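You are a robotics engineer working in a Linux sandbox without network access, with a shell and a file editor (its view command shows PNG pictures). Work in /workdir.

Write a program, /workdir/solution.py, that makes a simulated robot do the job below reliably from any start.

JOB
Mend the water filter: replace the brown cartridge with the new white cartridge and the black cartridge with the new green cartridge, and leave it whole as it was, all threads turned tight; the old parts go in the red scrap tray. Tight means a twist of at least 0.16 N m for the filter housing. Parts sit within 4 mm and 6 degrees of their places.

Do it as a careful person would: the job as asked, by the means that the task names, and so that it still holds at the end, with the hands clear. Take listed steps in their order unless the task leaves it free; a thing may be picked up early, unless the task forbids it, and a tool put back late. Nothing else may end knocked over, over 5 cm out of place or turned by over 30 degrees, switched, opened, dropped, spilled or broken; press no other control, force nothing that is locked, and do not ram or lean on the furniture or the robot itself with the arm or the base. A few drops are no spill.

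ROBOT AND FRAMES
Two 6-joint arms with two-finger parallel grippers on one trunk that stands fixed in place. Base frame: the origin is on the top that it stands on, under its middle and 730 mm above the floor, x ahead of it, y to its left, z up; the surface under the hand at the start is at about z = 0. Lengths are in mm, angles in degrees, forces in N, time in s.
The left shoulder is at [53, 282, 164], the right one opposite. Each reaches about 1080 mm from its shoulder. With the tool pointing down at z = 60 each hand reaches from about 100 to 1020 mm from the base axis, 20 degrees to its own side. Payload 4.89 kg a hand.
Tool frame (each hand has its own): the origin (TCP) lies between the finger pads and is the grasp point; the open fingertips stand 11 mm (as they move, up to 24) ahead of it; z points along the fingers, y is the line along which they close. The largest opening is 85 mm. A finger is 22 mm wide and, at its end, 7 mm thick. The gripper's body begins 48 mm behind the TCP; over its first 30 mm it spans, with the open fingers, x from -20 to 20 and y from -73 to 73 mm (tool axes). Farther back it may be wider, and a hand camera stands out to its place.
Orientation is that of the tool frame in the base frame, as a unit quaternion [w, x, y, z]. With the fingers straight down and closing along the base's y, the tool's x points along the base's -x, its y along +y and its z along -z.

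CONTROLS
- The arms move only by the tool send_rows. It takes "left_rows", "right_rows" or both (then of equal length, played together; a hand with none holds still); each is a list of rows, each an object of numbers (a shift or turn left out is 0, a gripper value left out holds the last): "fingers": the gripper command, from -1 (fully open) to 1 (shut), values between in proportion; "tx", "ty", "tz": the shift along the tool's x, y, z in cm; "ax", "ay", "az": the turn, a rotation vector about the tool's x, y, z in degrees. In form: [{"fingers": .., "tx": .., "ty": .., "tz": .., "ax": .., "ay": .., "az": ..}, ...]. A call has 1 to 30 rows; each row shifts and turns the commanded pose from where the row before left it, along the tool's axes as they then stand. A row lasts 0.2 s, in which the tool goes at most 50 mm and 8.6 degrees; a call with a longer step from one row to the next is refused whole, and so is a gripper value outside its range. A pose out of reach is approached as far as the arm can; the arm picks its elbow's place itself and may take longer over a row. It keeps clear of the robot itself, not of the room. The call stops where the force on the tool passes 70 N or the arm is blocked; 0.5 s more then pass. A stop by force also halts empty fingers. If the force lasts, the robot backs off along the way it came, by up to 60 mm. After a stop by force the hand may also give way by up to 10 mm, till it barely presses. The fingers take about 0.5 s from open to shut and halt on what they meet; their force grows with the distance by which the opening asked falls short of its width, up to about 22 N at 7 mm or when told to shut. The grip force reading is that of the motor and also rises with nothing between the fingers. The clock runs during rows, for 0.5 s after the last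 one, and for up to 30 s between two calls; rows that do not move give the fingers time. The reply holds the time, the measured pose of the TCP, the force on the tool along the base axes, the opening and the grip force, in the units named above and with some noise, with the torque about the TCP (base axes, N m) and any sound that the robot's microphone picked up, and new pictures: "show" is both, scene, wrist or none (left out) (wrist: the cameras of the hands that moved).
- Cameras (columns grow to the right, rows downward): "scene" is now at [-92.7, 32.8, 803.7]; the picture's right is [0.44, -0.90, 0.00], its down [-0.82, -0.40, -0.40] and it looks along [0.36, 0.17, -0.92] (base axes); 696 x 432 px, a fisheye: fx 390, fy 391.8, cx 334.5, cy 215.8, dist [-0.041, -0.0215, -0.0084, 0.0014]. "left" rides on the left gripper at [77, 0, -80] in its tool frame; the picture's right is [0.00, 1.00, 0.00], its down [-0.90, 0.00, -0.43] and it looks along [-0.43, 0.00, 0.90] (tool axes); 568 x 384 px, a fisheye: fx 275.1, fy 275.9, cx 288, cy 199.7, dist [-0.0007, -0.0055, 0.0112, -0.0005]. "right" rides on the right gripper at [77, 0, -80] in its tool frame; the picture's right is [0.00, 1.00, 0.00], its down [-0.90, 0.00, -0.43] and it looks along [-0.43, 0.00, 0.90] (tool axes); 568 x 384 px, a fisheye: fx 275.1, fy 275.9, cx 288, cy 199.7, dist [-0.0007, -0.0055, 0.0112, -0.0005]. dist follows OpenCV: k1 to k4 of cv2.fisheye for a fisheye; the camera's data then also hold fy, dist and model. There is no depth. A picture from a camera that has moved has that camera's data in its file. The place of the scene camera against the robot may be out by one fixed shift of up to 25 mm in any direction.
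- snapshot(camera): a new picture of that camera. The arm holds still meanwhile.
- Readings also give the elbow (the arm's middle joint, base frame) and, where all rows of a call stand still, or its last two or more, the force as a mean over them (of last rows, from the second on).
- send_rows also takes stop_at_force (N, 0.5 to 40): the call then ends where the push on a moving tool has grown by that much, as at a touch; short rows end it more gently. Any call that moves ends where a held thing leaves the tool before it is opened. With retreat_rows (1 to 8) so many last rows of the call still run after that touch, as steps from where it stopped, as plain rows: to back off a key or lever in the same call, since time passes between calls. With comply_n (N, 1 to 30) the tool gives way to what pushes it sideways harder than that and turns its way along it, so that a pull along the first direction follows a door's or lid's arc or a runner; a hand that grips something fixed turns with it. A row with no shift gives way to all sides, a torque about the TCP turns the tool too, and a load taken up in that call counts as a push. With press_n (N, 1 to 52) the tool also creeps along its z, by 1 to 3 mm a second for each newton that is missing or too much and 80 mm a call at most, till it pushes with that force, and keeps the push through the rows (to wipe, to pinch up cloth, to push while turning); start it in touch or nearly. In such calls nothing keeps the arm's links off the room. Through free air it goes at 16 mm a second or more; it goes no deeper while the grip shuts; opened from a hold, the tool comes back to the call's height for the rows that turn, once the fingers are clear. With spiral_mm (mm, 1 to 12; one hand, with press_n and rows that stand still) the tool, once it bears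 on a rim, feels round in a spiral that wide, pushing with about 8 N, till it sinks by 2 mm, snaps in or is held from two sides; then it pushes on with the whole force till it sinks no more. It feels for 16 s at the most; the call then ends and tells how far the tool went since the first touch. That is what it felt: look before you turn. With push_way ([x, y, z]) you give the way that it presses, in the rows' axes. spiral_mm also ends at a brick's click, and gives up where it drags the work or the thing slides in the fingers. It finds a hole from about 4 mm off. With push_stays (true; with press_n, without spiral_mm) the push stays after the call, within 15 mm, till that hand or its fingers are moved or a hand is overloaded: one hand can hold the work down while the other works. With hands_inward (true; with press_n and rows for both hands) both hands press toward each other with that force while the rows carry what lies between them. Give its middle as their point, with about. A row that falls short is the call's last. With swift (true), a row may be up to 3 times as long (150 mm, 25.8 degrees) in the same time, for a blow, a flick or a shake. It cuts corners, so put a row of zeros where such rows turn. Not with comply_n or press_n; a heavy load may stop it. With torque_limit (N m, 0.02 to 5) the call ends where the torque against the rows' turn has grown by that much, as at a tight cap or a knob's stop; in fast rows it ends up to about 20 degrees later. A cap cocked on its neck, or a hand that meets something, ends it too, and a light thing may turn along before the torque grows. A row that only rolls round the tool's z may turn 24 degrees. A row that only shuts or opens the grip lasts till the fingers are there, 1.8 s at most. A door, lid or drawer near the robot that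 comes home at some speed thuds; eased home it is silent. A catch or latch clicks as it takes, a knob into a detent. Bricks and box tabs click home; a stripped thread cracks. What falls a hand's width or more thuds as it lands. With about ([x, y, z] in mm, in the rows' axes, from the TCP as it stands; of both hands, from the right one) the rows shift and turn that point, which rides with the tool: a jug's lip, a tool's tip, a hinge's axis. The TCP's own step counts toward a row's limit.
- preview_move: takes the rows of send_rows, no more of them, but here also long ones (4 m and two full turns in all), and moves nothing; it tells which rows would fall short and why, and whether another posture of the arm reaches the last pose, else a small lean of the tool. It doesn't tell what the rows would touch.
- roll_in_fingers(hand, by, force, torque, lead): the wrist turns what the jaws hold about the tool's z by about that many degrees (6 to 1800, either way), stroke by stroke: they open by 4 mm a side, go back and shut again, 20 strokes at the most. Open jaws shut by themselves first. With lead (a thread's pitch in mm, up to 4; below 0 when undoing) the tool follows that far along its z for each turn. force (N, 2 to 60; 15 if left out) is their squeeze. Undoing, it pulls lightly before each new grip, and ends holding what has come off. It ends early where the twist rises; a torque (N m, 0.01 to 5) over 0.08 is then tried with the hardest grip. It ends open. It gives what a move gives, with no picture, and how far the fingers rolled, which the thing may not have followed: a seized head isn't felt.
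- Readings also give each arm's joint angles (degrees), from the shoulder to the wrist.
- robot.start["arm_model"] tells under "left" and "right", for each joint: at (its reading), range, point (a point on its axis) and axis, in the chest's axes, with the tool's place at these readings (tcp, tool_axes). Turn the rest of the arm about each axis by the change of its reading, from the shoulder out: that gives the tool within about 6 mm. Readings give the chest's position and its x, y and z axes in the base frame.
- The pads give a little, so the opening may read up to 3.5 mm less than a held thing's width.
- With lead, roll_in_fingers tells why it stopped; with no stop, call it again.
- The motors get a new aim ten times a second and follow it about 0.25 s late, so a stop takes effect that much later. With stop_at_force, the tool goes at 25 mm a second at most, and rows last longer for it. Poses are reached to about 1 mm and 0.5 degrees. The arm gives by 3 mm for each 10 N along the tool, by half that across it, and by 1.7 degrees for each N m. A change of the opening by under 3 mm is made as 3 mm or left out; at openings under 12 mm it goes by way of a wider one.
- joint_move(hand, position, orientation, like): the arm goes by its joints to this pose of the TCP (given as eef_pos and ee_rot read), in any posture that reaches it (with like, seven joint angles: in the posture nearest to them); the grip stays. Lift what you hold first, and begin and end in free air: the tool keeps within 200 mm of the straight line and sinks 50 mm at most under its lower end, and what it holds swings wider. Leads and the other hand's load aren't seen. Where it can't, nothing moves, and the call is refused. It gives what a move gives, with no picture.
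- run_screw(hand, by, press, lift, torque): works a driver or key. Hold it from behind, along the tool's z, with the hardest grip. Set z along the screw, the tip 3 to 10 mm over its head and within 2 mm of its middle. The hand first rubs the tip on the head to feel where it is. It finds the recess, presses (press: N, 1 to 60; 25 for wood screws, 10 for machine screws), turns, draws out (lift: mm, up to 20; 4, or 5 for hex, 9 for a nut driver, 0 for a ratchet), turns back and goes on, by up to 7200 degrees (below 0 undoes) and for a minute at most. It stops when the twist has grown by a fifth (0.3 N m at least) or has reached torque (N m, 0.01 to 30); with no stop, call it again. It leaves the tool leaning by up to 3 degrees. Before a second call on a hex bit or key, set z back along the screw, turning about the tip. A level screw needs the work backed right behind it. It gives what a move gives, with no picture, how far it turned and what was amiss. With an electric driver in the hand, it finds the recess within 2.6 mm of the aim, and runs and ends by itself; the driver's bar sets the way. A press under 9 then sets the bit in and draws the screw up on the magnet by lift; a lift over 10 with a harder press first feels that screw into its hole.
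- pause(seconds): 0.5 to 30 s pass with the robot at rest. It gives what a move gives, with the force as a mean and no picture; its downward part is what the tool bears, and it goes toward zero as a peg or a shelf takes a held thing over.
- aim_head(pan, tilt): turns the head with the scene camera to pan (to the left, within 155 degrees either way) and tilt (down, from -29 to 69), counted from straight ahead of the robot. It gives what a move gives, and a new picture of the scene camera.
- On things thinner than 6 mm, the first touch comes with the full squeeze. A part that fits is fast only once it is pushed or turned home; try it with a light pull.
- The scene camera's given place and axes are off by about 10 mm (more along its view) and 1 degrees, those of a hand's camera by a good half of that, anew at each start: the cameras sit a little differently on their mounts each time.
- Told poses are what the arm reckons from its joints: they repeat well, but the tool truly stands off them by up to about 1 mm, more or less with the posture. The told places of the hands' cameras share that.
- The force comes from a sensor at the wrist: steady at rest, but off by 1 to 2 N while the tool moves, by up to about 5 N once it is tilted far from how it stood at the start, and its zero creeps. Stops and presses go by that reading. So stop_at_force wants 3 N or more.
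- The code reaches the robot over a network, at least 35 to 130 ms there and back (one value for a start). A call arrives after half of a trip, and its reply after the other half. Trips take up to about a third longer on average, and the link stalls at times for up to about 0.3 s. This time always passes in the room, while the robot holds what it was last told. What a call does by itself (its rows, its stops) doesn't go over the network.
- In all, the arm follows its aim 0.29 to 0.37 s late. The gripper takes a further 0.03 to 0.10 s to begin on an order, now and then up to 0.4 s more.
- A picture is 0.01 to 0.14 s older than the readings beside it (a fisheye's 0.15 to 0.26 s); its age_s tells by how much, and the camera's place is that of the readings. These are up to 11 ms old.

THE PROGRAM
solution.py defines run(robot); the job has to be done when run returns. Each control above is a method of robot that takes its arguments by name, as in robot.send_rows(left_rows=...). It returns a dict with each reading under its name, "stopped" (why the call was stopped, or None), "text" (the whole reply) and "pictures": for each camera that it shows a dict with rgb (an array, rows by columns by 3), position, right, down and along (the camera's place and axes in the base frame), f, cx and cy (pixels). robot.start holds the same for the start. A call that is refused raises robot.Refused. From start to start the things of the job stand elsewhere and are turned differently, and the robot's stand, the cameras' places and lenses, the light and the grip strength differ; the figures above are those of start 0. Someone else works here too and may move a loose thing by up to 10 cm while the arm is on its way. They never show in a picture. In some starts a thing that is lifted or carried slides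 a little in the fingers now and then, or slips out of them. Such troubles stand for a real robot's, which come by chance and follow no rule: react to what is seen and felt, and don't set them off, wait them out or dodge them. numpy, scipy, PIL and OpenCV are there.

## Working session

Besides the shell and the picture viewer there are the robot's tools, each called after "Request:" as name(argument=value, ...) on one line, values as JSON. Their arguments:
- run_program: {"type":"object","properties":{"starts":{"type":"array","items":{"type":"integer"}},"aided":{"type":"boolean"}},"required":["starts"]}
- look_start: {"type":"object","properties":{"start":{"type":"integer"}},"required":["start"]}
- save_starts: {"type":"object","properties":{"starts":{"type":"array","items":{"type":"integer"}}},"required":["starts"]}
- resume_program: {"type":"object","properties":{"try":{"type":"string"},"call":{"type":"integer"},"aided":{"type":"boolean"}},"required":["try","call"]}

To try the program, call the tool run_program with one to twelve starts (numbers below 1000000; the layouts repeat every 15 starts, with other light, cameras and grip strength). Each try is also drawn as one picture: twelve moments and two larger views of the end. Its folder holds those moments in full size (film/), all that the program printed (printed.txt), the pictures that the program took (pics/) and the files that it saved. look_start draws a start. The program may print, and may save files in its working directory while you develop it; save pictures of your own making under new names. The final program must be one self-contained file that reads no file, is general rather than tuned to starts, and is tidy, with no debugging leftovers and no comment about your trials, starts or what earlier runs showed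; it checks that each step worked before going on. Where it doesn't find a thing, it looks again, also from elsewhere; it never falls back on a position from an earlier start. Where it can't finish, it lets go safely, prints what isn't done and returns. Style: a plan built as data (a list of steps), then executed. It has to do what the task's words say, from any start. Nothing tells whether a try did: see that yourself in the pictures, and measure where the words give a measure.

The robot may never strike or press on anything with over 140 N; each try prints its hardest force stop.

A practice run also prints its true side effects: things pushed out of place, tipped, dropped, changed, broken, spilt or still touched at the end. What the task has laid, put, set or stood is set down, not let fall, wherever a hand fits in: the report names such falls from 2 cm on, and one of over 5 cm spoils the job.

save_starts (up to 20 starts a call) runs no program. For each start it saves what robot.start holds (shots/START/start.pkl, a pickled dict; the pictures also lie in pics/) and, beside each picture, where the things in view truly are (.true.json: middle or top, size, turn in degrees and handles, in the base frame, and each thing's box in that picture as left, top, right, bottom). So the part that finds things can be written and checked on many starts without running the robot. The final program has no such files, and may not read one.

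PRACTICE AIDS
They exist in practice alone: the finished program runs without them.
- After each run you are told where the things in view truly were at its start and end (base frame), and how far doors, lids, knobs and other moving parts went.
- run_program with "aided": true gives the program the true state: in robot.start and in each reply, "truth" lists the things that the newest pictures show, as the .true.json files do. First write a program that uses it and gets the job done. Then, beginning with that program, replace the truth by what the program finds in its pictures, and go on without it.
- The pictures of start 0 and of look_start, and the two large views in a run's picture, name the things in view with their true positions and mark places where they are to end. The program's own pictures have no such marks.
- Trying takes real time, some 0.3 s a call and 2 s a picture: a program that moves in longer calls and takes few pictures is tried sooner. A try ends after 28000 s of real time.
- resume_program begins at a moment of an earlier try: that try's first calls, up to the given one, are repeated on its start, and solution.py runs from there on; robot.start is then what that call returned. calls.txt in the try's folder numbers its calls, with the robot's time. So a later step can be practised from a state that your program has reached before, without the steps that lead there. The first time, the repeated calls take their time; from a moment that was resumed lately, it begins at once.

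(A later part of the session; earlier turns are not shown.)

View /workdir/pics/m.png

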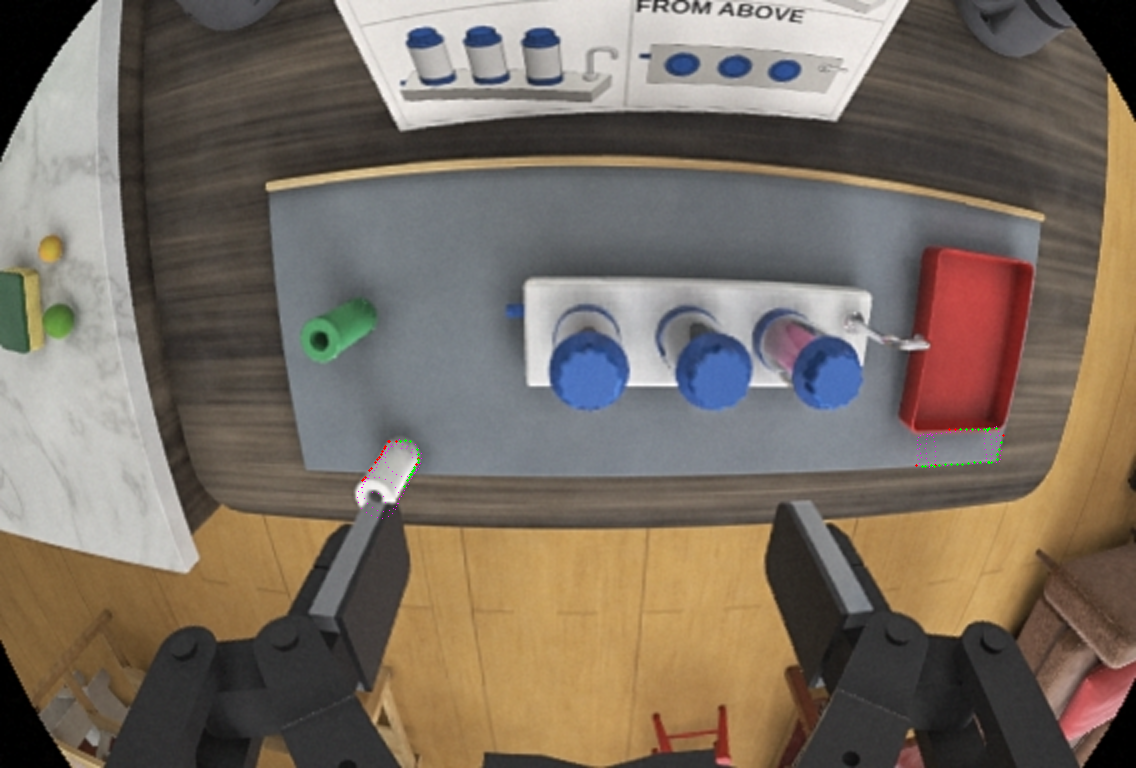

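```bash
cd /workdir && ls && wc -l src/*.py && cat src/e_job.py
```

```text
__pycache__
dev
pics
runs
shots
solution.py
src
src_bak_026
src_bak_028
src_bak_033
start0
  468 src/a_model.py
  219 src/b_vision.py
  312 src/c_scene.py
  152 src/d_arm.py
  618 src/e_job.py
 1769 total


# ---------------------------------------------------------------------------------------------
# The work
# ---------------------------------------------------------------------------------------------

# Poses that overlook the table and keep the upper arm upright, away from whatever stands near it.
LOOKOUTS = np.array([(430, -60, 430, 0, 5), (410, -280, 400, 0, 5), (400, 60, 380, 0, 0),
                     (380, 0, 430, 0, 25), (420, -150, 380, 90, 0), (400, 0, 380, -80, 0)], float)
OVER_BOARD, _, OVER_TRAY, FACING_LEAFLET = LOOKOUTS[:4]
YAWS = np.arange(-135, 181, 15.0)
PITCHES = (0, 15, -15, 30, -30, 45, -45)
STROKE = (-110.0, 170.0)          # the yaws between which the hand turns a housing
HOVER = 55.0                      # height over a grasp from which the hand looks at it
CRUISE = 180.0                    # least height at which the empty hand crosses the table
CLEAR = 28.0                      # how far a load is kept over what it leaves or comes down on
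SLACK = 20.0                      # how much wider than a thing the fingers open
TOUCH = 4.0                       # force at which a lowering hand stops
TIGHT = 0.25                      # N m to which a housing is tightened
ROOM = 12.0                       # least gap that the arm should keep from the leaflet
NUDGES = ((2.5, 0), (-2.5, 0), (0, 2.5), (0, -2.5))    # where to feel for a socket after a miss
LAST_RESORT = 300.0               # cost of a pose that is taken only where no other will do
TRIES = 8


class Worker:
    """Looks, picks up and sets down, with an eye on everything that stands around."""

    def __init__(self, robot):
        self.arm, self.scene = Arm(robot), Scene()
        self.fixtures, self.stops = [], []
        self.held, self.in_hand, self.width = None, None, None
        self.leaflet_shift = 0.0

    # -- room

    def obstacles(self, *without):
        return self.scene.known((self.held, *without)) + self.fixtures

    def balls(self):
        """Balls in the tool's frame that cover the hand and what it holds."""
        balls = hand_balls(self.arm.opening)
        return balls if self.held is None else np.vstack([balls, self.held.balls(self.in_hand)])

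    def cramping(self, poses, opening, *without):
        """The cost of coming down to each of the poses with the fingers this far open."""
        gaps = [clearances(raised(poses, rise), hand_balls(opening), self.obstacles(*without))
                for rise in (0, 40, 110)]
        stopped = sum(norm((poses - stop) / (30, 30, 120, 40, 12), axis=1) < 1 for stop in self.stops)
        return crowding(np.min(gaps, 0)) + abs(poses[:, 3] - self.arm.pose[3]) / 100 + LAST_RESORT * stopped

    def check(self, arrived=True):
        """After a move: the hand still holds its load and was not stopped."""
        if self.held is not None and not arrived:
            self.arm.rest()
        if self.held is not None and abs(self.arm.opening - self.width) > 6:
            piece, self.held = self.held, None
            piece.lose()
            raise Setback(f"the {piece.name} slipped out of the fingers")
        if not arrived:
            self.stops.append(self.arm.pose)
            raise Setback("the hand was stopped on its way")

    def travel(self, pose):
        """Go to the pose: a load as low as there is room, an empty hand over all that is loose."""
        step, lowest = (35, CRUISE) if self.held is None else (20, 0)
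        guard = {"stop_at_force": 3 * TOUCH} if self.held is None and self.scene.disturbed() else {}
        corners = route(self.arm.pose, pose, self.balls(), self.obstacles(), lowest)
        if corners is None:
            self.stops.append(pose)
            raise Setback("there is no clear way for the hand")
        for corner in corners:
            if norm(corner - self.arm.pose) > 3:
                self.arm.rebase()
                self.check(self.arm.move(corner, step, **guard))
        self.arm.rebase()
        self.check(self.arm.move(pose, step=10, stop_at_force=TOUCH))

    # -- looking

    def view(self):
        """A picture; from it, how the hand's load sits in the fingers."""
        picture = self.arm.picture()
        tool = self.arm.frame
        view = View(picture, gripper(self.arm.opening, tool), self.scene.mount)
        self.check()
        if self.held is not None:
            self.held.frame = tool @ self.in_hand
            self.scene.track_held(view, self.held, tool)
            self.in_hand = inv(tool) @ self.held.frame
        return view

    def look(self):
        view = self.view()
        self.scene.review(view, self.held)
        return view

    def search(self, views, things):
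        for view, thing in itertools.product(views, things):
            if thing.lost:
                self.scene.search(view, thing)

    def poses_around(self, thing):
        """Poses that show the thing's place from each side from which there is room."""
        for yaw in (-90, 0, 90, 175):
            poses = np.array([(*(thing.middle - back * heading(np.radians(yaw)))[:2], 240, yaw, 0)
                              for back in (70, 35, 0)])
            costs = self.cramping(poses, self.arm.opening) + [0, 5, 10]
            if np.isfinite(costs.min()):
                yield poses[costs.argmin()]

    def find(self, *things):
        """Look from one place after another till none of the things is lost; returns the views."""
        last_seen = [thing for thing in things if isinstance(thing, Piece) and thing.frame is not None]
        near = [pose for thing in last_seen for pose in self.poses_around(thing)]
        views = []
        for pose in [None, *near, *LOOKOUTS, *raised(LOOKOUTS, -90)]:
            if not any(thing.lost for thing in things):
                break
            if pose is not None:
                if clearances(pose, self.balls(), self.obstacles()).min() < 10:
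                    continue
                self.travel(pose)
            views.append(self.view())
            self.search(views[-1:], things)
        missing = [thing.name for thing in things if thing.lost]
        if missing:
            raise Unfinished("not to be seen: " + ", ".join(missing))
        return views

    # -- choosing poses

    def grasps(self, piece):
        """The poses at which the fingers could close on the piece, their costs, and its width there."""
        is_housing, width = piece in self.scene.housings, 2 * piece.radius
        if piece.fallen:
            middle = piece.middle + max(28 - piece.radius, 0) * UP
            places = [(middle + offset * piece.axis + rise * UP, 10 * rise)
                      for offset in (0, 17, 34, -17, -34) for rise in (0, 6)]
            turns = list(itertools.product(bearing(piece.axis) + 180 * np.arange(-1, 2), PITCHES))
        elif is_housing:
            places, turns, width = [(piece.at(0, 0, KNOB_GRIP), 0)], [(yaw, 0) for yaw in YAWS], KNOB_WIDTH
        else:
            places, turns = [(piece.at(0, 0, piece.length - 16), 0)], list(itertools.product(YAWS, PITCHES))
        choices = np.array([(*place, yaw, pitch, cost + (pitch / 15) ** 2)
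                            for place, cost in places for yaw, pitch in turns])
        return choices[:, :5], choices[:, 5], width

    @staticmethod
    def placements(piece, in_hand, places, yaws, lying):
        """The poses that bring the load down on each of the places, upright or lying, at each yaw."""
        pitch, point, height = righting_pitch(in_hand), in_hand[:3, 3], 0
        if lying:
            pitch -= np.copysign(90, pitch)
            point, height = carried(in_hand, piece.centre), piece.radius
        poses = raised([(*place, yaw, pitch) for place in places for yaw in yaws], height)
        poses[:, :3] -= tool_frame(poses)[:, :3, :3] @ point
        return poses

    def best_placement(self, piece, in_hand, width, goal):
        """The least cost of setting the piece down at the goal; the spot and yaw, and whether lying.

        One that cannot be stood up with this hold is laid where a better hold can be taken.
        """
        choices = []
        for lying in (False, True):
            poses = self.placements(piece, in_hand, carried(goal.support.frame, goal.spots), YAWS, lying)
            costs = self.cramping(poses, width + SLACK, piece) + np.repeat(goal.costs, len(YAWS))
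            if abs(poses[0, 4]) > 35:
                half_tilted = raised(poses, 110) * (1, 1, 1, 1, 0.5)
                costs += crowding(clearances(half_tilted, hand_balls(width), self.obstacles(piece)), 6)
            if lying:
                gaps = clearances(raised(poses, 12), piece.balls(in_hand), self.obstacles(piece))
                better = poses * (1, 1, 1, 1, 0) - (0, 0, 0, 0, np.copysign(40, righting_pitch(in_hand)))
                costs += LAST_RESORT + crowding(gaps, 8)
                costs += np.minimum(self.cramping(better, width + SLACK, piece), LAST_RESORT)
            best = costs.argmin()
            choices.append((costs[best], goal.spots[best // len(YAWS)], poses[best, 3], lying))
            if goal.socket is not None or costs[best] < LAST_RESORT:
                break
        return min(choices, key=lambda choice: choice[0])

    def best_grasp(self, piece, goal):
        """The grasp, if any, that leaves the most room for taking the piece and setting it down."""
        poses, costs, width = self.grasps(piece)
        costs = costs + self.cramping(poses, width + SLACK, piece)
        best, least, placing = None, np.inf, {}
        for k in np.argsort(costs):
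            if costs[k] >= least:
                break
            in_hand = inv(tool_frame(poses[k])) @ piece.frame
            hold = tuple(np.round(in_hand[:3, 3] / 8))
            if hold not in placing:
                placing[hold] = self.best_placement(piece, in_hand, width, goal)[0]
            if costs[k] + placing[hold] < least:
                best, least = poses[k], costs[k] + placing[hold]
        return best, width

    # -- picking up and setting down

    def approach(self, piece, pose, width):
        """Bring the open fingers round the piece, following it as the pictures show it."""
        offset = pose - np.r_[piece.middle, 0, 0]
        planned = piece.middle
        self.arm.open(width + SLACK)
        self.travel(raised(pose, HOVER))
        for rise, least in ((HOVER, BORNE_OUT), (0, BORNE_OUT / 2)):
            if not self.scene.confirm(self.look(), piece, least) or norm(piece.middle - planned) > 10:
                raise Setback(f"the {piece.name} is not where it was")
            pose = offset + np.r_[piece.middle, 0, 0]
            self.arm.settle(raised(pose, rise))
            if rise:
                self.check(self.arm.move(pose, step=6, stop_at_force=TOUCH))

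    def grip(self, piece, width):
        self.arm.shut()
        if abs(self.arm.opening - width) > 5:
            piece.lose()
            raise Setback(f"the fingers did not close on the {piece.name}")
        self.held, self.width = piece, self.arm.opening
        self.in_hand = inv(self.arm.frame) @ piece.frame

    def release(self):
        if self.held is not None:
            self.held.frame, self.held = self.arm.frame @ self.in_hand, None
        self.arm.open(max(self.width or 0, self.arm.opening) + SLACK)

    def lift(self, piece):
        """Raise the piece clear of what it stands on, and see that it came along."""
        rise = CLEAR + self.scene.sheathed(piece, piece.socket)
        piece.socket = None
        self.check(self.arm.move(raised(self.arm.pose, rise), step=8))
        self.look()

    def lower(self, pose, leeway, nudges):
        """Lower the load till it bears, anew after each nudge; tells whether it went right down."""
        for nudge in ((0, 0), *nudges):
            aim = pose + np.r_[nudge, 0, 0, 0]
            if any(nudge):
                self.arm.move(raised(self.arm.pose, 4))
                self.arm.move(np.r_[aim[:2], self.arm.pose[2:]])
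            if self.arm.move(raised(aim, 5), step=3, stop_at_force=TOUCH):
                self.arm.move(raised(aim, -7), step=1, stop_at_force=TOUCH)
            self.check()
            if abs(self.arm.frame[2, 3] - pose[2]) <= leeway:
                return True
        return False

    def set_down(self, piece, goal):
        """Lower the piece at the goal till it bears, and let go only if it is right down."""
        cost, spot, yaw, lying = self.best_placement(piece, self.in_hand, self.width, goal)
        if not np.isfinite(cost):
            raise Unfinished(f"there is no room to set the {piece.name} down")

        def pose(rise):
            place = goal.support.at(*spot) + rise * UP
            return self.placements(piece, self.in_hand, [place], [yaw], lying)[0]

        hover = CLEAR + self.scene.sheathed(piece, goal.socket)
        self.travel(pose(hover))
        for rise in (hover, 18) if hover > 90 else (hover,):
            if rise < hover:
                self.check(self.arm.move(pose(rise), step=6, stop_at_force=TOUCH))
            view = self.look()
            if goal.socket is not None and not self.scene.track(view, goal.support):
                goal.support.lost = True
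                raise Setback("the filter is not where it was")
            if norm((pose(rise) - self.arm.pose)[:2]) > 12:
                raise Setback(f"the {piece.name} is not over its place")
            self.arm.settle(pose(rise), self.in_hand[:3, 3])
        leeway = CLEAR - 3 if goal.socket is None else 3.5 if piece in self.scene.housings else 6
        if not self.lower(pose(0), leeway, () if goal.socket is None else NUDGES):
            self.check(self.arm.move(pose(hover), step=8))
            raise Setback(f"the {piece.name} did not go right down")
        self.release()
        if goal.socket is not None:
            self.scene.seat(piece, goal.socket, spot[2] - DECK)
        elif not lying:
            piece.frame = rigid(goal.support.at(*spot))
        rise = max(HOVER, piece.middle[2] + piece.depth(piece.axis) + 39 - self.arm.pose[2])
        self.check(self.arm.move(raised(self.arm.pose, rise), step=12))

    def back_off(self):
        """With an empty hand, open the fingers and rise clear of what is near them."""
        if self.held is None:
            self.release()
            self.arm.move(raised(self.arm.pose, np.clip(230 - self.arm.pose[2], 0, HOVER)), step=12)

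    def persist(self, action):
        """Do the action, and after a setback do it anew."""
        for _ in range(TRIES):
            try:
                return action()
            except Setback as setback:
                reason = str(setback)
                print("Trying again:", reason)
                self.back_off()
        raise Unfinished(reason)

    def locate_leaflet(self):
        """Measure the leaflet from in front of it; returns how far to the left it stands."""
        self.scene.leaflet.lost = True
        self.travel(FACING_LEAFLET)
        self.find(self.scene.leaflet)
        return self.scene.leaflet.middle[1]

    def slide_leaflet(self, by):
        """Push the leaflet to the left by so much, with the shut fingers on its panel's edge."""
        stand, side = self.scene.leaflet, -np.sign(by)
        before = self.locate_leaflet()
        start = stand.at(32, side * (LEAFLET_HALF + 40), 110)
        poses = np.array([(*start, yaw, pitch) for yaw in (-15, 0, 15, 30) for pitch in (30, 45)])
        costs = self.cramping(poses, 0)
        if not np.isfinite(costs.min()):
            raise Setback("there is no room to push the leaflet")
        pose, way = poses[costs.argmin()], np.r_[-side * stand.frame[:3, 1], 0, 0]
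        self.arm.shut()
        self.travel(pose)
        self.arm.move(pose + (abs(by) + 28) * way, step=4, stop_at_force=3 * TOUCH)
        pushed = max((self.arm.pose - pose) @ way - 28, 0) * way[:3]
        stand.frame = rigid(pushed) @ stand.frame
        self.leaflet_shift += pushed[1]
        self.arm.move(self.arm.pose - 28 * way, step=10)
        seen = self.locate_leaflet() - before
        self.leaflet_shift += seen - pushed[1]

    def make_room(self, piece):
        """Slide the leaflet aside if the upper arm would brush it on reaching for the piece."""
        stand = self.scene.leaflet
        poses, _, width = self.grasps(piece)
        poses = poses[np.isfinite(self.cramping(poses, width + SLACK, piece, stand))]
        for shift in range(0, 121, 20) if len(poses) else ():
            aside = Body(stand.name, stand.parts, rigid((0, shift, 0)) @ stand.frame)
            if clearances(poses, hand_balls(width + SLACK), [aside])[0].max() >= ROOM:
                return self.slide_leaflet(shift + 20) if shift else None

    def shoves(self, piece):
        """The pushes that would bring a fallen piece within grasp: cost, first and last pose."""
        twin = copy.copy(piece)
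        for quarter in range(4):
            yaw = bearing(piece.axis) + 90 * quarter
            way = np.r_[heading(np.radians(yaw)), 0, 0]
            behind = piece.middle - ((piece.radius if quarter % 2 else piece.length / 2) + 30) * way[:3]
            poses = np.array([(*behind, turn, pitch) for turn in yaw % 90 + np.arange(-180, 91, 90)
                              for pitch in PITCHES])
            poses[:, :3] -= (fingertip(0) - 5) * tool_frame(poses)[:, :3, 2]
            costs = self.cramping(poses, 0)
            for distance in range(20, 261, 20):
                ends = poses + (distance + 20) * way
                costs = np.maximum(costs, self.cramping(ends, 0, piece))
                if not (np.isfinite(costs.min()) and self.scene.has_room(piece, (distance + 20) * way[:3])):
                    break
                twin.frame = rigid(distance * way[:3]) @ piece.frame
                grasps, _, width = self.grasps(twin)
                cost = distance + costs.min() + self.cramping(grasps, width + SLACK, piece).min()
                if np.isfinite(cost):
                    yield cost, poses[costs.argmin()], ends[costs.argmin()]

    def work_free(self, piece):
        """Push a fallen piece into the open; or else move a loose neighbour, or the leaflet, away."""
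        shoves = list(self.shoves(piece)) if piece.fallen else []
        if shoves:
            _, first, last = min(shoves, key=lambda shove: shove[0])
            self.arm.shut()
            self.travel(first)
            self.arm.move(last, step=4, stop_at_force=TOUCH)
            return self.arm.move(self.arm.pose + 10 * unit(first - last), step=5)
        loose = [other for other in self.scene.loose(piece) if norm(other.middle - piece.middle) < 170]
        for other in sorted(loose, key=lambda other: norm(other.middle - piece.middle)):
            if self.best_grasp(other, self.scene.on_board(other))[0] is not None:
                return self.bring(other, lambda _: self.scene.on_board(other, away_from=piece))
        if piece.fallen and self.leaflet_shift < 70:
            return self.slide_leaflet(120 - self.leaflet_shift)
        raise Unfinished(f"there is no room to take the {piece.name} and set it down")

    def take(self, piece, goal):
        self.make_room(piece)
        pose, width = self.best_grasp(piece, goal)
        if pose is None:
            self.work_free(piece)
            piece.lost = piece.socket is None
            raise Setback(f"there was no room to take the {piece.name}")
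        self.approach(piece, pose, width)
        self.grip(piece, width)

    def bring(self, piece, make_goal):
        """Take the piece from wherever it is and stand it at the goal."""
        def action():
            self.find(*self.scene.missing())
            goal = make_goal(piece)
            if goal.support is not self.scene.board and (self.held is not None or piece.fallen):
                self.bring(piece, self.scene.on_board)
                goal = make_goal(piece)
            if self.held is None:
                self.take(piece, goal)
            self.lift(piece)
            self.set_down(piece, goal)
            view = self.look()
            if not (self.scene.in_view(view, piece) and self.scene.confirm(view, piece)):
                piece.lose()
                self.find(piece)
            if not self.scene.is_at(piece, goal):
                raise Setback(f"the {piece.name} does not stand where it was put")

        self.persist(action)


class Job(Worker):
    """The steps of the plan."""

    def __init__(self, robot):
        super().__init__(robot)
        self.sockets = {}

    def housing_of(self, colour):
        return self.scene.housings[self.sockets[colour]]

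    def clear_left_arm(self):
        self.fixtures.append(self.arm.raise_left())
        self.arm.move(FACING_LEAFLET)

    def survey(self):
        """Find everything, calibrate the camera, and see which cartridge sits in which socket."""
        scene = self.scene

        def calibrate():
            scene.filter.lost = True
            self.travel(OVER_BOARD)
            views = self.find(scene.filter)[-1:]
            for pose in self.poses_around(scene.filter):
                self.travel(pose)
                views.append(self.view())
            if not scene.calibrate(views):
                raise Setback("the views of the filter do not agree")
            return views

        leaflet_views = self.persist(lambda: self.find(scene.leaflet))[-1:]
        views = self.persist(calibrate)
        red, green, blue = scene.colours_inside(views).T
        self.sockets = {"brown": int(np.argmax(green - blue)), "black": int(np.argmin(red))}
        if self.sockets["brown"] == self.sockets["black"] or max(green - blue) < 6:
            raise Unfinished("the old cartridges cannot be told apart")
        for old, new in SWAPS:
            scene.cartridges[old], scene.cartridges[new] = cartridge(old), cartridge(new)
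            scene.seat(scene.cartridges[old], self.sockets[old])
        scene.leaflet.lost = True
        self.search(leaflet_views, [scene.leaflet])
        self.search(views[:1], scene.missing())
        self.persist(lambda: self.find(*scene.missing()))
        self.fixtures.append(counter(scene.board.frame))

    def reach_knob(self, piece, yaw):
        """Bring the open fingers round a housing's knob, from above or from the last stroke."""
        if norm(self.arm.pose[:3] - piece.at(0, 0, KNOB_GRIP)) > 8:
            self.approach(piece, np.r_[piece.at(0, 0, KNOB_GRIP), yaw, 0], KNOB_WIDTH)
        else:
            self.check(self.arm.turn(yaw - self.arm.pose[3], 20))
            if not self.scene.confirm(self.look(), piece):
                raise Setback(f"the {piece.name} is not where it was")
            self.arm.settle(np.r_[piece.at(0, 0, KNOB_GRIP), yaw, 0])

    def stroke(self, piece, by, step, **options):
        """Turn the housing along its thread; tells whether it went all the way."""
        start = self.arm.pose[3]
        arrived = self.arm.turn(by, step, LEAD, **options)
        piece.rise += LEAD * (self.arm.pose[3] - start) / 360
        return arrived

    def take(self, piece, goal):
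        """A housing on a socket is undone stroke by stroke till a light pull lifts it."""
        if piece.socket is None or piece not in self.scene.housings:
            return super().take(piece, goal)
        for _ in range(8):
            self.reach_knob(piece, STROKE[0])
            self.grip(piece, KNOB_WIDTH)
            if piece.rise > THREAD - 1 and self.pulls_free():
                return
            self.check(self.stroke(piece, STROKE[1] - STROKE[0], 15))
            if piece.rise > THREAD + 0.5 and self.pulls_free():
                return
            self.release()
        raise Unfinished(f"the {piece.name} does not come off")

    def pulls_free(self):
        """Pull lightly; tells whether the housing came along with no more than its weight."""
        start = self.arm.pose
        self.arm.rest()
        load = self.arm.force[2]
        if self.arm.move(raised(start, 8), step=1, stop_at_force=5):
            self.arm.rest()
            if load - self.arm.force[2] < 3.5:
                return True
        self.check()
        self.arm.move(start, step=1)
        return False

    def park(self, colour):
        self.bring(self.housing_of(colour), self.scene.on_board)

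    def scrap(self, colour):
        """Stand the cartridge in the tray; one that lies in it out of reach may stay there."""
        piece = self.scene.cartridges[colour]
        try:
            self.bring(piece, self.scene.in_tray)
        except Unfinished:
            if self.held is not None or piece.lost or not self.scene.is_scrapped(piece):
                raise

    def fit_new(self, new, old):
        self.bring(self.scene.cartridges[new], lambda piece: self.scene.on_socket(piece, self.sockets[old]))

    def cover(self, colour):
        self.bring(self.housing_of(colour), lambda piece: self.scene.on_socket(piece, self.sockets[colour]))

    def run_down(self, piece):
        """One stroke, slow over the thread's last part; tells whether the twist began to grow."""
        whole = STROKE[1] - STROKE[0]
        quick = np.clip((piece.rise - 1) / LEAD * 360, 0, whole)
        stopped = any(not self.stroke(piece, -by, step, torque_limit=0.1)
                      for by, step in ((quick, 12), (whole - quick, 3)) if by)
        self.check()
        return stopped

    def pull_up(self, piece, idle):
        """Turn on in small steps; tells whether the twist, over its idle reading, got to tight."""
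        while self.arm.pose[3] > STROKE[0] - 10:
            self.check(self.stroke(piece, -2, 2))
            twist = self.arm.steady_twist() - idle
            if not 0.07 < twist < TIGHT:
                return twist >= TIGHT
        return False

    def tighten(self, colour):
        """Screw the housing down till it is tight; put it on anew where it binds too early."""
        piece = self.housing_of(colour)

        def action():
            self.find(*self.scene.missing())
            if piece.socket != self.sockets[colour] or piece.rise > THREAD + 2:
                self.cover(colour)
            for _ in range(8):
                self.reach_knob(piece, STROKE[1])
                idle = self.arm.steady_twist()
                self.grip(piece, KNOB_WIDTH)
                tight = self.run_down(piece) and self.pull_up(piece, idle)
                self.release()
                if tight and self.scene.confirm(self.look(), piece) and piece.rise < 2:
                    return self.back_off()
                if tight:
                    self.cover(colour)
            raise Unfinished(f"the {piece.name} does not become tight")

        self.persist(action)

    def restore_leaflet(self):
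        def action():
            self.find(self.scene.leaflet)
            if abs(self.leaflet_shift) > 15:
                self.slide_leaflet(-self.leaflet_shift)
            if abs(self.leaflet_shift) > 15:
                raise Setback("the leaflet is not back in its place")

        self.persist(action)

    def inspect(self):
        """From clear of the work, see that the old cartridges are still in the tray."""
        def action():
            self.travel(OVER_TRAY)
            view = self.look()
            pieces = {old: self.scene.cartridges[old] for old, _ in SWAPS}
            self.find(*(piece for piece in pieces.values() if not self.scene.confirm(view, piece)))
            strays = [old for old, piece in pieces.items() if not self.scene.is_scrapped(piece)]
            for old in strays:
                self.scrap(old)
            if strays:
                raise Setback("an old cartridge was not in the tray")

        self.persist(action)

    def let_go_safely(self):
        """Stand a load on the board, or else lower it till it bears; then open and rise."""
        with contextlib.suppress(Setback, Unfinished):
            if self.held is not None:
                self.set_down(self.held, self.scene.on_board(self.held))
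        if self.held is not None:
            self.arm.move(raised(self.arm.pose, 30 - self.arm.pose[2]), step=4, stop_at_force=TOUCH)
        self.release()
        self.back_off()
        with contextlib.suppress(Setback, Unfinished):
            self.restore_leaflet()
            self.travel(OVER_BOARD)


SWAPS = [("brown", "white"), ("black", "green")]

PLAN = [("move the left arm out of the way", Job.clear_left_arm),
        ("survey the table", Job.survey)]
for _old, _new in SWAPS:
    PLAN += [(f"unscrew the housing of the {_old} cartridge and stand it by", Job.park, _old),
             (f"put the {_old} cartridge in the scrap tray", Job.scrap, _old),
             (f"fit the {_new} cartridge", Job.fit_new, _new, _old),
             (f"put the housing over the {_new} cartridge", Job.cover, _old),
             (f"tighten the housing of the {_new} cartridge", Job.tighten, _old)]
PLAN += [("put the leaflet back if it was slid aside", Job.restore_leaflet),
         ("take the hand clear and look the work over", Job.inspect)]


def run(robot):
    job = Job(robot)
    for done, (title, step, *arguments) in enumerate(PLAN):
        try:
            step(job, *arguments)
        except (Unfinished, Setback, robot.Refused) as trouble:
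            print(f"Could not {title}: {trouble}.")
            print("Not done: " + "; ".join(entry[0] for entry in PLAN[done:]) + ".")
            job.let_go_safely()
            return
    print("The filter is mended.")
```

```bash
cd /workdir && cat src/c_scene.py
```

```text
# ---------------------------------------------------------------------------------------------
# What is known of the table
# ---------------------------------------------------------------------------------------------

RESTING = (12, 12, 0, 0, 0, 4)    # how a thing that rests may differ from where it is thought to be
ROUGHLY = (12, 12, 8, 1, 1, 4)    # and how it may seem to, before the camera is calibrated
SEATED = (3, 3, 4, 0, 0, 0)       # and how one on a socket may
FALLEN = (12, 12, 3, 3, 3, 4)     # and one that has fallen over, perhaps onto something
SLIDING = (5, 1, 5, 0.5, 5, 0.5)  # and how a held thing may, along and about the tool's axes
GRIPPED = (0.7, 0.7, 0.7, 0.3, 0.3, 0.3)    # or one that has not slid
BORNE_OUT = 0.5                   # the share of its silhouette that shows a thing to be there
ENOUGH = 25                       # points of a silhouette that must be in view to tell
NEARBY = 150.0                    # how far from its place a thing that is not lost is looked for


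# Where a piece may be stood: on what, at which spots of it and at what cost, and on which socket.
Goal = collections.namedtuple("Goal", "support spots costs socket")


def grid(xs, ys, step, turns):
    """Frames on a grid between these limits, with each of the turns (rotation matrices)."""
    places = np.stack(np.meshgrid(np.arange(*xs, step), np.arange(*ys, step)), -1).reshape(-1, 2)
    frames = np.tile(np.eye(4), (len(turns), len(places), 1, 1))
    frames[:, :, :3, :3] = np.array(turns)[:, None]
    frames[:, :, :2, 3] = places
    return frames.reshape(-1, 4, 4)


def yaws(limit, step):
    return [rigid(turn=yaw * UP)[:3, :3] for yaw in np.arange(-limit, limit + 1, step)]


def gap_to(bodies, points):
    return np.min([body.distance(points) for body in bodies], 0)


class Scene:
    """The things and their places, kept up to date from the pictures."""

    def __init__(self):
        self.mount, self.spreads = np.zeros(7), ROUGHLY
        self.board, self.leaflet, self.tray, self.filter = board(), leaflet(), tray(), filter_base()
        self.housings = [housing(f"housing {k + 1}") for k in range(len(SOCKETS))]
        self.cartridges = {}
        for socket, piece in enumerate(self.housings):
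            piece.socket = socket

    @property
    def pieces(self):
        return self.housings + list(self.cartridges.values())

    def known(self, without=()):
        things = [self.board, self.leaflet, self.tray, self.filter] + self.pieces
        return [thing for thing in things if thing.frame is not None and thing not in without]

    def seated(self):
        return [piece for piece in self.pieces if piece.socket is not None]

    def loose(self, *without):
        return [piece for piece in self.pieces if piece.socket is None and piece not in without]

    def socket_frame(self, socket, rise=0.0):
        return rigid((0, SOCKETS[socket], DECK + rise))

    def seat(self, piece, socket, rise=0.0):
        piece.socket, piece.rise = socket, rise
        piece.frame, piece.lost = self.filter.frame @ self.socket_frame(socket, rise), False

    def seat_rise(self, piece):
        """How far over the deck the piece's foot rests when it is put on a socket."""
        return THREAD if piece in self.housings else 0.0

    def notice_socket(self, piece):
        foot = carried(inv(self.filter.frame), piece.at(0, 0, 0))
        near = [k for k, y in enumerate(SOCKETS) if np.hypot(foot[0], foot[1] - y) < 6]
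        piece.socket = near[0] if near and piece.lean < 6 else None
        piece.rise = foot[2] - DECK

    def move(self, thing, frame):
        thing.frame, thing.lost = frame, False
        for piece in self.seated() if thing is self.filter else ():
            self.seat(piece, piece.socket, piece.rise)

    def stand_in(self, thing):
        """A copy of the thing to try places with, the filter's with its housings; and all else."""
        body, members = copy.copy(thing), [thing]
        if thing is self.filter:
            for socket, piece in enumerate(self.housings):
                if piece.socket is None:
                    body.parts = body.parts + [seal(socket)]
                else:
                    members.append(piece)
                    body.parts = body.parts + [part.moved(self.socket_frame(socket, piece.rise))
                                               for part in piece.parts]
        return body, self.known(members)

    def leeway(self, body):
        return FALLEN if isinstance(body, Piece) and body.fallen else self.spreads

    def ground(self, places):
        """The height of what lies under each place."""
        heights = np.zeros(len(places))
        for thing, top in zip((self.board, self.tray, self.filter), BOARD_TOP + np.r_[0, TRAY_FLOOR, DECK]):
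            if thing.frame is not None:
                heights[thing.distance(np.c_[places[:, :2], np.full(len(places), top - 0.5)]) < 0] = top
        return heights

    def socket_frames(self, piece):
        """For each socket that is free for the piece, the frames at which it may sit on it."""
        rivals = self.housings if piece in self.housings else self.pieces
        taken = {rival.socket for rival in rivals if rival is not piece}
        rises = np.linspace(0, THREAD if piece in self.housings else SPIGOT, 3)
        for socket in set(range(len(SOCKETS))) - taken:
            yield self.filter.frame @ [self.socket_frame(socket, rise) for rise in rises]

    def loose_frames(self, view, piece):
        """The frames in view at which the piece may stand; then lie; then lean on something."""
        others, two_ended = self.known([piece]), piece in self.housings
        for lean in (0, 90, 65, 42) + ((115, 138) if two_ended else ()):
            sweep = 1 if lean == 0 else 180 if lean == 90 and not two_ended else 360
            turns = np.array([rigid(turn=yaw * UP) @ rigid(turn=(0, lean, 0)) for yaw in range(0, sweep, 15)])
            frames = grid((230, 760), (-650, 650), 10 if lean == 90 else 6, [np.eye(3)])
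            middles = frames[:, :3, 3]
            middles[:, 2] = self.ground(middles) + piece.depth(turns[0, :3, 2])
            free = (gap_to(others, middles) > piece.radius - 4) & ~view.hidden(middles, [view.hand] + others)
            frames = (frames[free, None] @ turns).reshape(-1, 4, 4)
            if lean % 90:
                upward = frames[:, :3, 2] * np.sign(90 - lean)
                gaps = [gap_to(others, frames[:, :3, 3] + k * piece.length * upward) for k in (0.15, 0.4)]
                frames = frames[abs(np.min(gaps, 0) - piece.radius) < 8]
            yield frames @ rigid((0, 0, -piece.length / 2))

    def search(self, view, thing):
        """Look for the thing all over the view; tells whether it was found."""
        if thing is self.board:
            return self.try_frames(view, thing, grid((380, 580), (-200, 200), 12, yaws(20, 2)), 12)
        if thing is self.leaflet:
            frames = grid((100, 300), (-320, 320), 12, yaws(21, 3))
            return self.try_frames(view, thing, frames, 12, all_round=True)
        if not isinstance(thing, Piece):
            frames = grid((330, 630), (-500, 520), 10, yaws(40, 5) if thing is self.filter else yaws(90, 10))
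            return self.try_frames(view, thing, rigid(BOARD_TOP * UP) @ frames, 8)
        found = (any(self.try_frames(view, thing, frames, 6, SEATED) for frames in self.socket_frames(thing))
                 or any(self.try_frames(view, thing, frames, 6, all_round=True)
                        for frames in self.loose_frames(view, thing)))
        if found:
            self.notice_socket(thing)
        return found

    def try_frames(self, view, thing, frames, margin, spreads=None, all_round=False):
        """Fit the thing at the likeliest of the frames; it takes the best that is borne out."""
        if not thing.lost:
            frames = frames[norm(frames[:, :2, 3] - thing.frame[:2, 3], axis=1) < NEARBY]
        body, others = self.stand_in(thing)
        found = []
        for body.frame in likely_frames(view, body, frames, margin):
            outline = fit(view, body, others, spreads or self.leeway(body))
            support = (outline.support_all_round if all_round else outline.support)(body.frame)
            if outline.expected >= ENOUGH and support > BORNE_OUT:
                found.append((outline.matches(body.frame).sum(), body.frame))
        if found:
            self.move(thing, max(found, key=lambda pair: pair[0])[1])
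        return bool(found)

    def in_view(self, view, thing, share=0.0):
        """Whether enough of the thing's silhouette should show to tell where it is."""
        outline = Outline(view, *self.stand_in(thing), 1)
        return outline.expected >= ENOUGH and outline.share_in_view >= share

    def track(self, view, thing, dead_band=0.0):
        """Tells whether the thing is there; refines its place if it shows so many pixels off."""
        body, others = self.stand_in(thing)
        outline = fit(view, body, others, self.leeway(body))
        if outline.expected < ENOUGH or outline.support(body.frame) < BORNE_OUT:
            return False
        if np.percentile(abs(outline.misfit(thing.frame)[2]), 90) >= dead_band:
            self.move(thing, body.frame)
        return True

    def calibrate(self, views):
        """Find the camera's true place on the hand from views of the filter from several sides."""
        body, others = self.stand_in(self.filter)
        outlines = []
        for view in views:
            near = self.filter.frame @ grid((-36, 37), (-36, 37), 4, [np.eye(3)])
            for body.frame in likely_frames(view, body, near, 5, count=1):
                outlines.append(fit(view, body, others, ROUGHLY, (10, 6, 3)))
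        x, y, _ = self.filter.middle
        body.frame = rigid((x, y, BOARD_TOP), UP * bearing(self.filter.frame[:3, 0]))
        for tolerance in (8, 2, 1, 0.6):
            adjust(body, outlines, RESTING, tolerance, MOUNT_SPREAD)
            outlines = [Outline(view, body, others, 3) for view in views] if tolerance < 8 else outlines
        self.move(self.filter, body.frame)
        self.spreads = RESTING
        return min(outline.support(body.frame) for outline in outlines) > BORNE_OUT

    def colours_inside(self, views):
        """For each housing, the colour of its cartridge where the glass reflects little."""
        colours = []
        for piece in self.housings:
            core = carried(piece.frame, list(itertools.product((-7, 0, 7), (-7, 0, 7), range(30, 91, 6))))
            screens = self.known([piece]) + [Body("cap", piece.tinted(), piece.frame)]
            samples = []
            for view in views:
                rgb, inside = view.read(view.rgb, core)
                slanted = unit(view.eye - core)[:, 2] < np.cos(np.radians(28))
                samples.append(rgb.T[inside & slanted & ~view.hidden(core, [view.hand] + screens)])
            colours.append(np.median(np.vstack(samples), 0))
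        return np.array(colours)

    def missing(self):
        return [thing for thing in [self.filter, self.leaflet, self.tray, self.board] + self.pieces
                if thing.lost]

    def disturbed(self):
        """Whether a piece has strayed or fallen, so that its true place is in doubt."""
        return any(piece.lost or piece.fallen for piece in self.pieces if piece.frame is not None)

    def review(self, view, held):
        """Follow up whatever the view shows to have been moved."""
        for thing in [self.filter, self.tray, self.leaflet] + self.loose(held):
            if not thing.lost and self.in_view(view, thing, 0.35) and not self.track(view, thing, 5):
                self.search(view, thing)

    def confirm(self, view, piece, least=BORNE_OUT):
        """Measure the piece by itself; it counts as lost if less of it is borne out than the least."""
        if piece.socket is not None:
            self.track(view, self.filter)
        body, others = self.stand_in(piece)
        outline = fit(view, body, others, self.leeway(body) if piece.socket is None else SEATED)
        if outline.support(body.frame) >= BORNE_OUT:
            self.move(piece, body.frame)
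            self.notice_socket(piece)
        elif outline.expected >= ENOUGH and outline.support(body.frame) < least:
            nearby = np.array([rigid(shift) for shift in itertools.product(range(-12, 13, 4), repeat=3)])
            if not (piece.fallen and self.try_frames(view, piece, nearby @ piece.frame, 4)):
                piece.lose()
        return not piece.lost

    def track_held(self, view, piece, tool):
        """Follow the piece if it has plainly slid in the fingers; a swing or a rise must be plainer."""
        body, others = self.stand_in(piece)
        pivot, axes = tool[:3, 3], tool[:3, :3]
        still = fit(view, body, others, GRIPPED, (4, 2.5), axes)
        if still.support(body.frame) > 0.75:
            return
        best, frame = still.evidence(body.frame) + 12, piece.frame
        for drop, swing in itertools.product(range(-8, 33, 8), (0, -10, 10)):
            body.frame = rigid(pivot, swing * axes[:, 1]) @ rigid(-pivot - drop * UP) @ piece.frame
            slid = fit(view, body, others, SLIDING, (14, 7, 4, 2.5), axes)
            doubt = 1.5 * np.degrees(norm(body.axis - piece.axis)) + max(body.middle[2] - piece.middle[2], 0)
            if slid.support(body.frame) > 0.6 and slid.evidence(body.frame) - doubt > best:
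                best, frame = slid.evidence(body.frame) - doubt, body.frame
        self.move(piece, frame)

    def is_at(self, piece, goal):
        if goal.socket is not None:
            return piece.socket == goal.socket and piece.rise < self.seat_rise(piece) + 6
        if goal.support is self.tray:
            return self.is_scrapped(piece)
        return piece.lean < 6 and piece.socket is None

    def is_scrapped(self, piece):
        x, y, _ = carried(inv(self.tray.frame), piece.middle)
        return abs(x) < TRAY_HALF[0] - 15 and abs(y) < TRAY_HALF[1] - 15

    def has_room(self, piece, shift):
        """Whether the piece, pushed along by the shift, would be well on the board and meet nothing."""
        gaps = [(gap_to(self.known([piece]), balls[:, :3]) - balls[:, 3]).min()
                for balls in (piece.balls(piece.frame), piece.balls(rigid(shift) @ piece.frame))]
        place = carried(inv(self.board.frame), piece.middle + shift)[:2]
        return gaps[1] > min(gaps[0], 0) - 4 and np.all(abs(place) < np.array(BOARD_HALF) - 25)

    def sheathed(self, piece, socket):
        """How far the piece must rise from the socket to come clear of what is inside it."""
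        if socket is None:
            return 0
        return CARTRIDGE_LENGTH - THREAD if piece in self.housings else SPIGOT

    def free_spots(self, piece, support, half, height, away_from=None):
        """A goal made of the spots on the support that leave the piece and the arm the most room."""
        reach = np.array(half) - piece.radius - 14
        xs, ys = (np.linspace(-limit, limit, 1 + int(2 * limit / 25)) for limit in reach)
        spots = np.array(list(itertools.product(xs, ys, [height])))
        places = carried(support.frame, spots)
        others = self.known([piece, support, self.board])
        gaps = np.min([gap_to(others, places + UP * z) for z in (20, 60, 110)], 0) - piece.radius
        edge = (reach - abs(spots[:, :2])).min(1)
        costs = (np.maximum(70 - gaps, 0) ** 2 / 60 + np.maximum(25 - edge, 0) / 5
                 + norm((places - piece.middle)[:, :2], axis=1) / 25)
        if support is self.board:
            from_above = np.c_[places + UP * piece.length, np.zeros((len(places), 2))]
            costs += np.maximum(20 - clearances(from_above, hand_balls(0), [self.leaflet]).min(0), 0) ** 2
        if away_from is not None:
            costs += np.maximum(200 - norm(places - away_from.middle, axis=1), 0)
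        free = [k for k in np.argsort(costs) if gaps[k] > 10]
        if not free:
            raise Unfinished(f"there is no free spot for the {piece.name}")
        best = free[:24] + free[24:120:7]
        return Goal(support, spots[best], costs[best], None)

    def on_board(self, piece, away_from=None):
        return self.free_spots(piece, self.board, np.array(BOARD_HALF) - 20, BOARD_TOP, away_from)

    def in_tray(self, piece):
        return self.free_spots(piece, self.tray, TRAY_HALF, TRAY_FLOOR)

    def on_socket(self, piece, socket):
        spot = (0, SOCKETS[socket], DECK + self.seat_rise(piece))
        return Goal(self.filter, np.array([spot]), np.zeros(1), socket)
```

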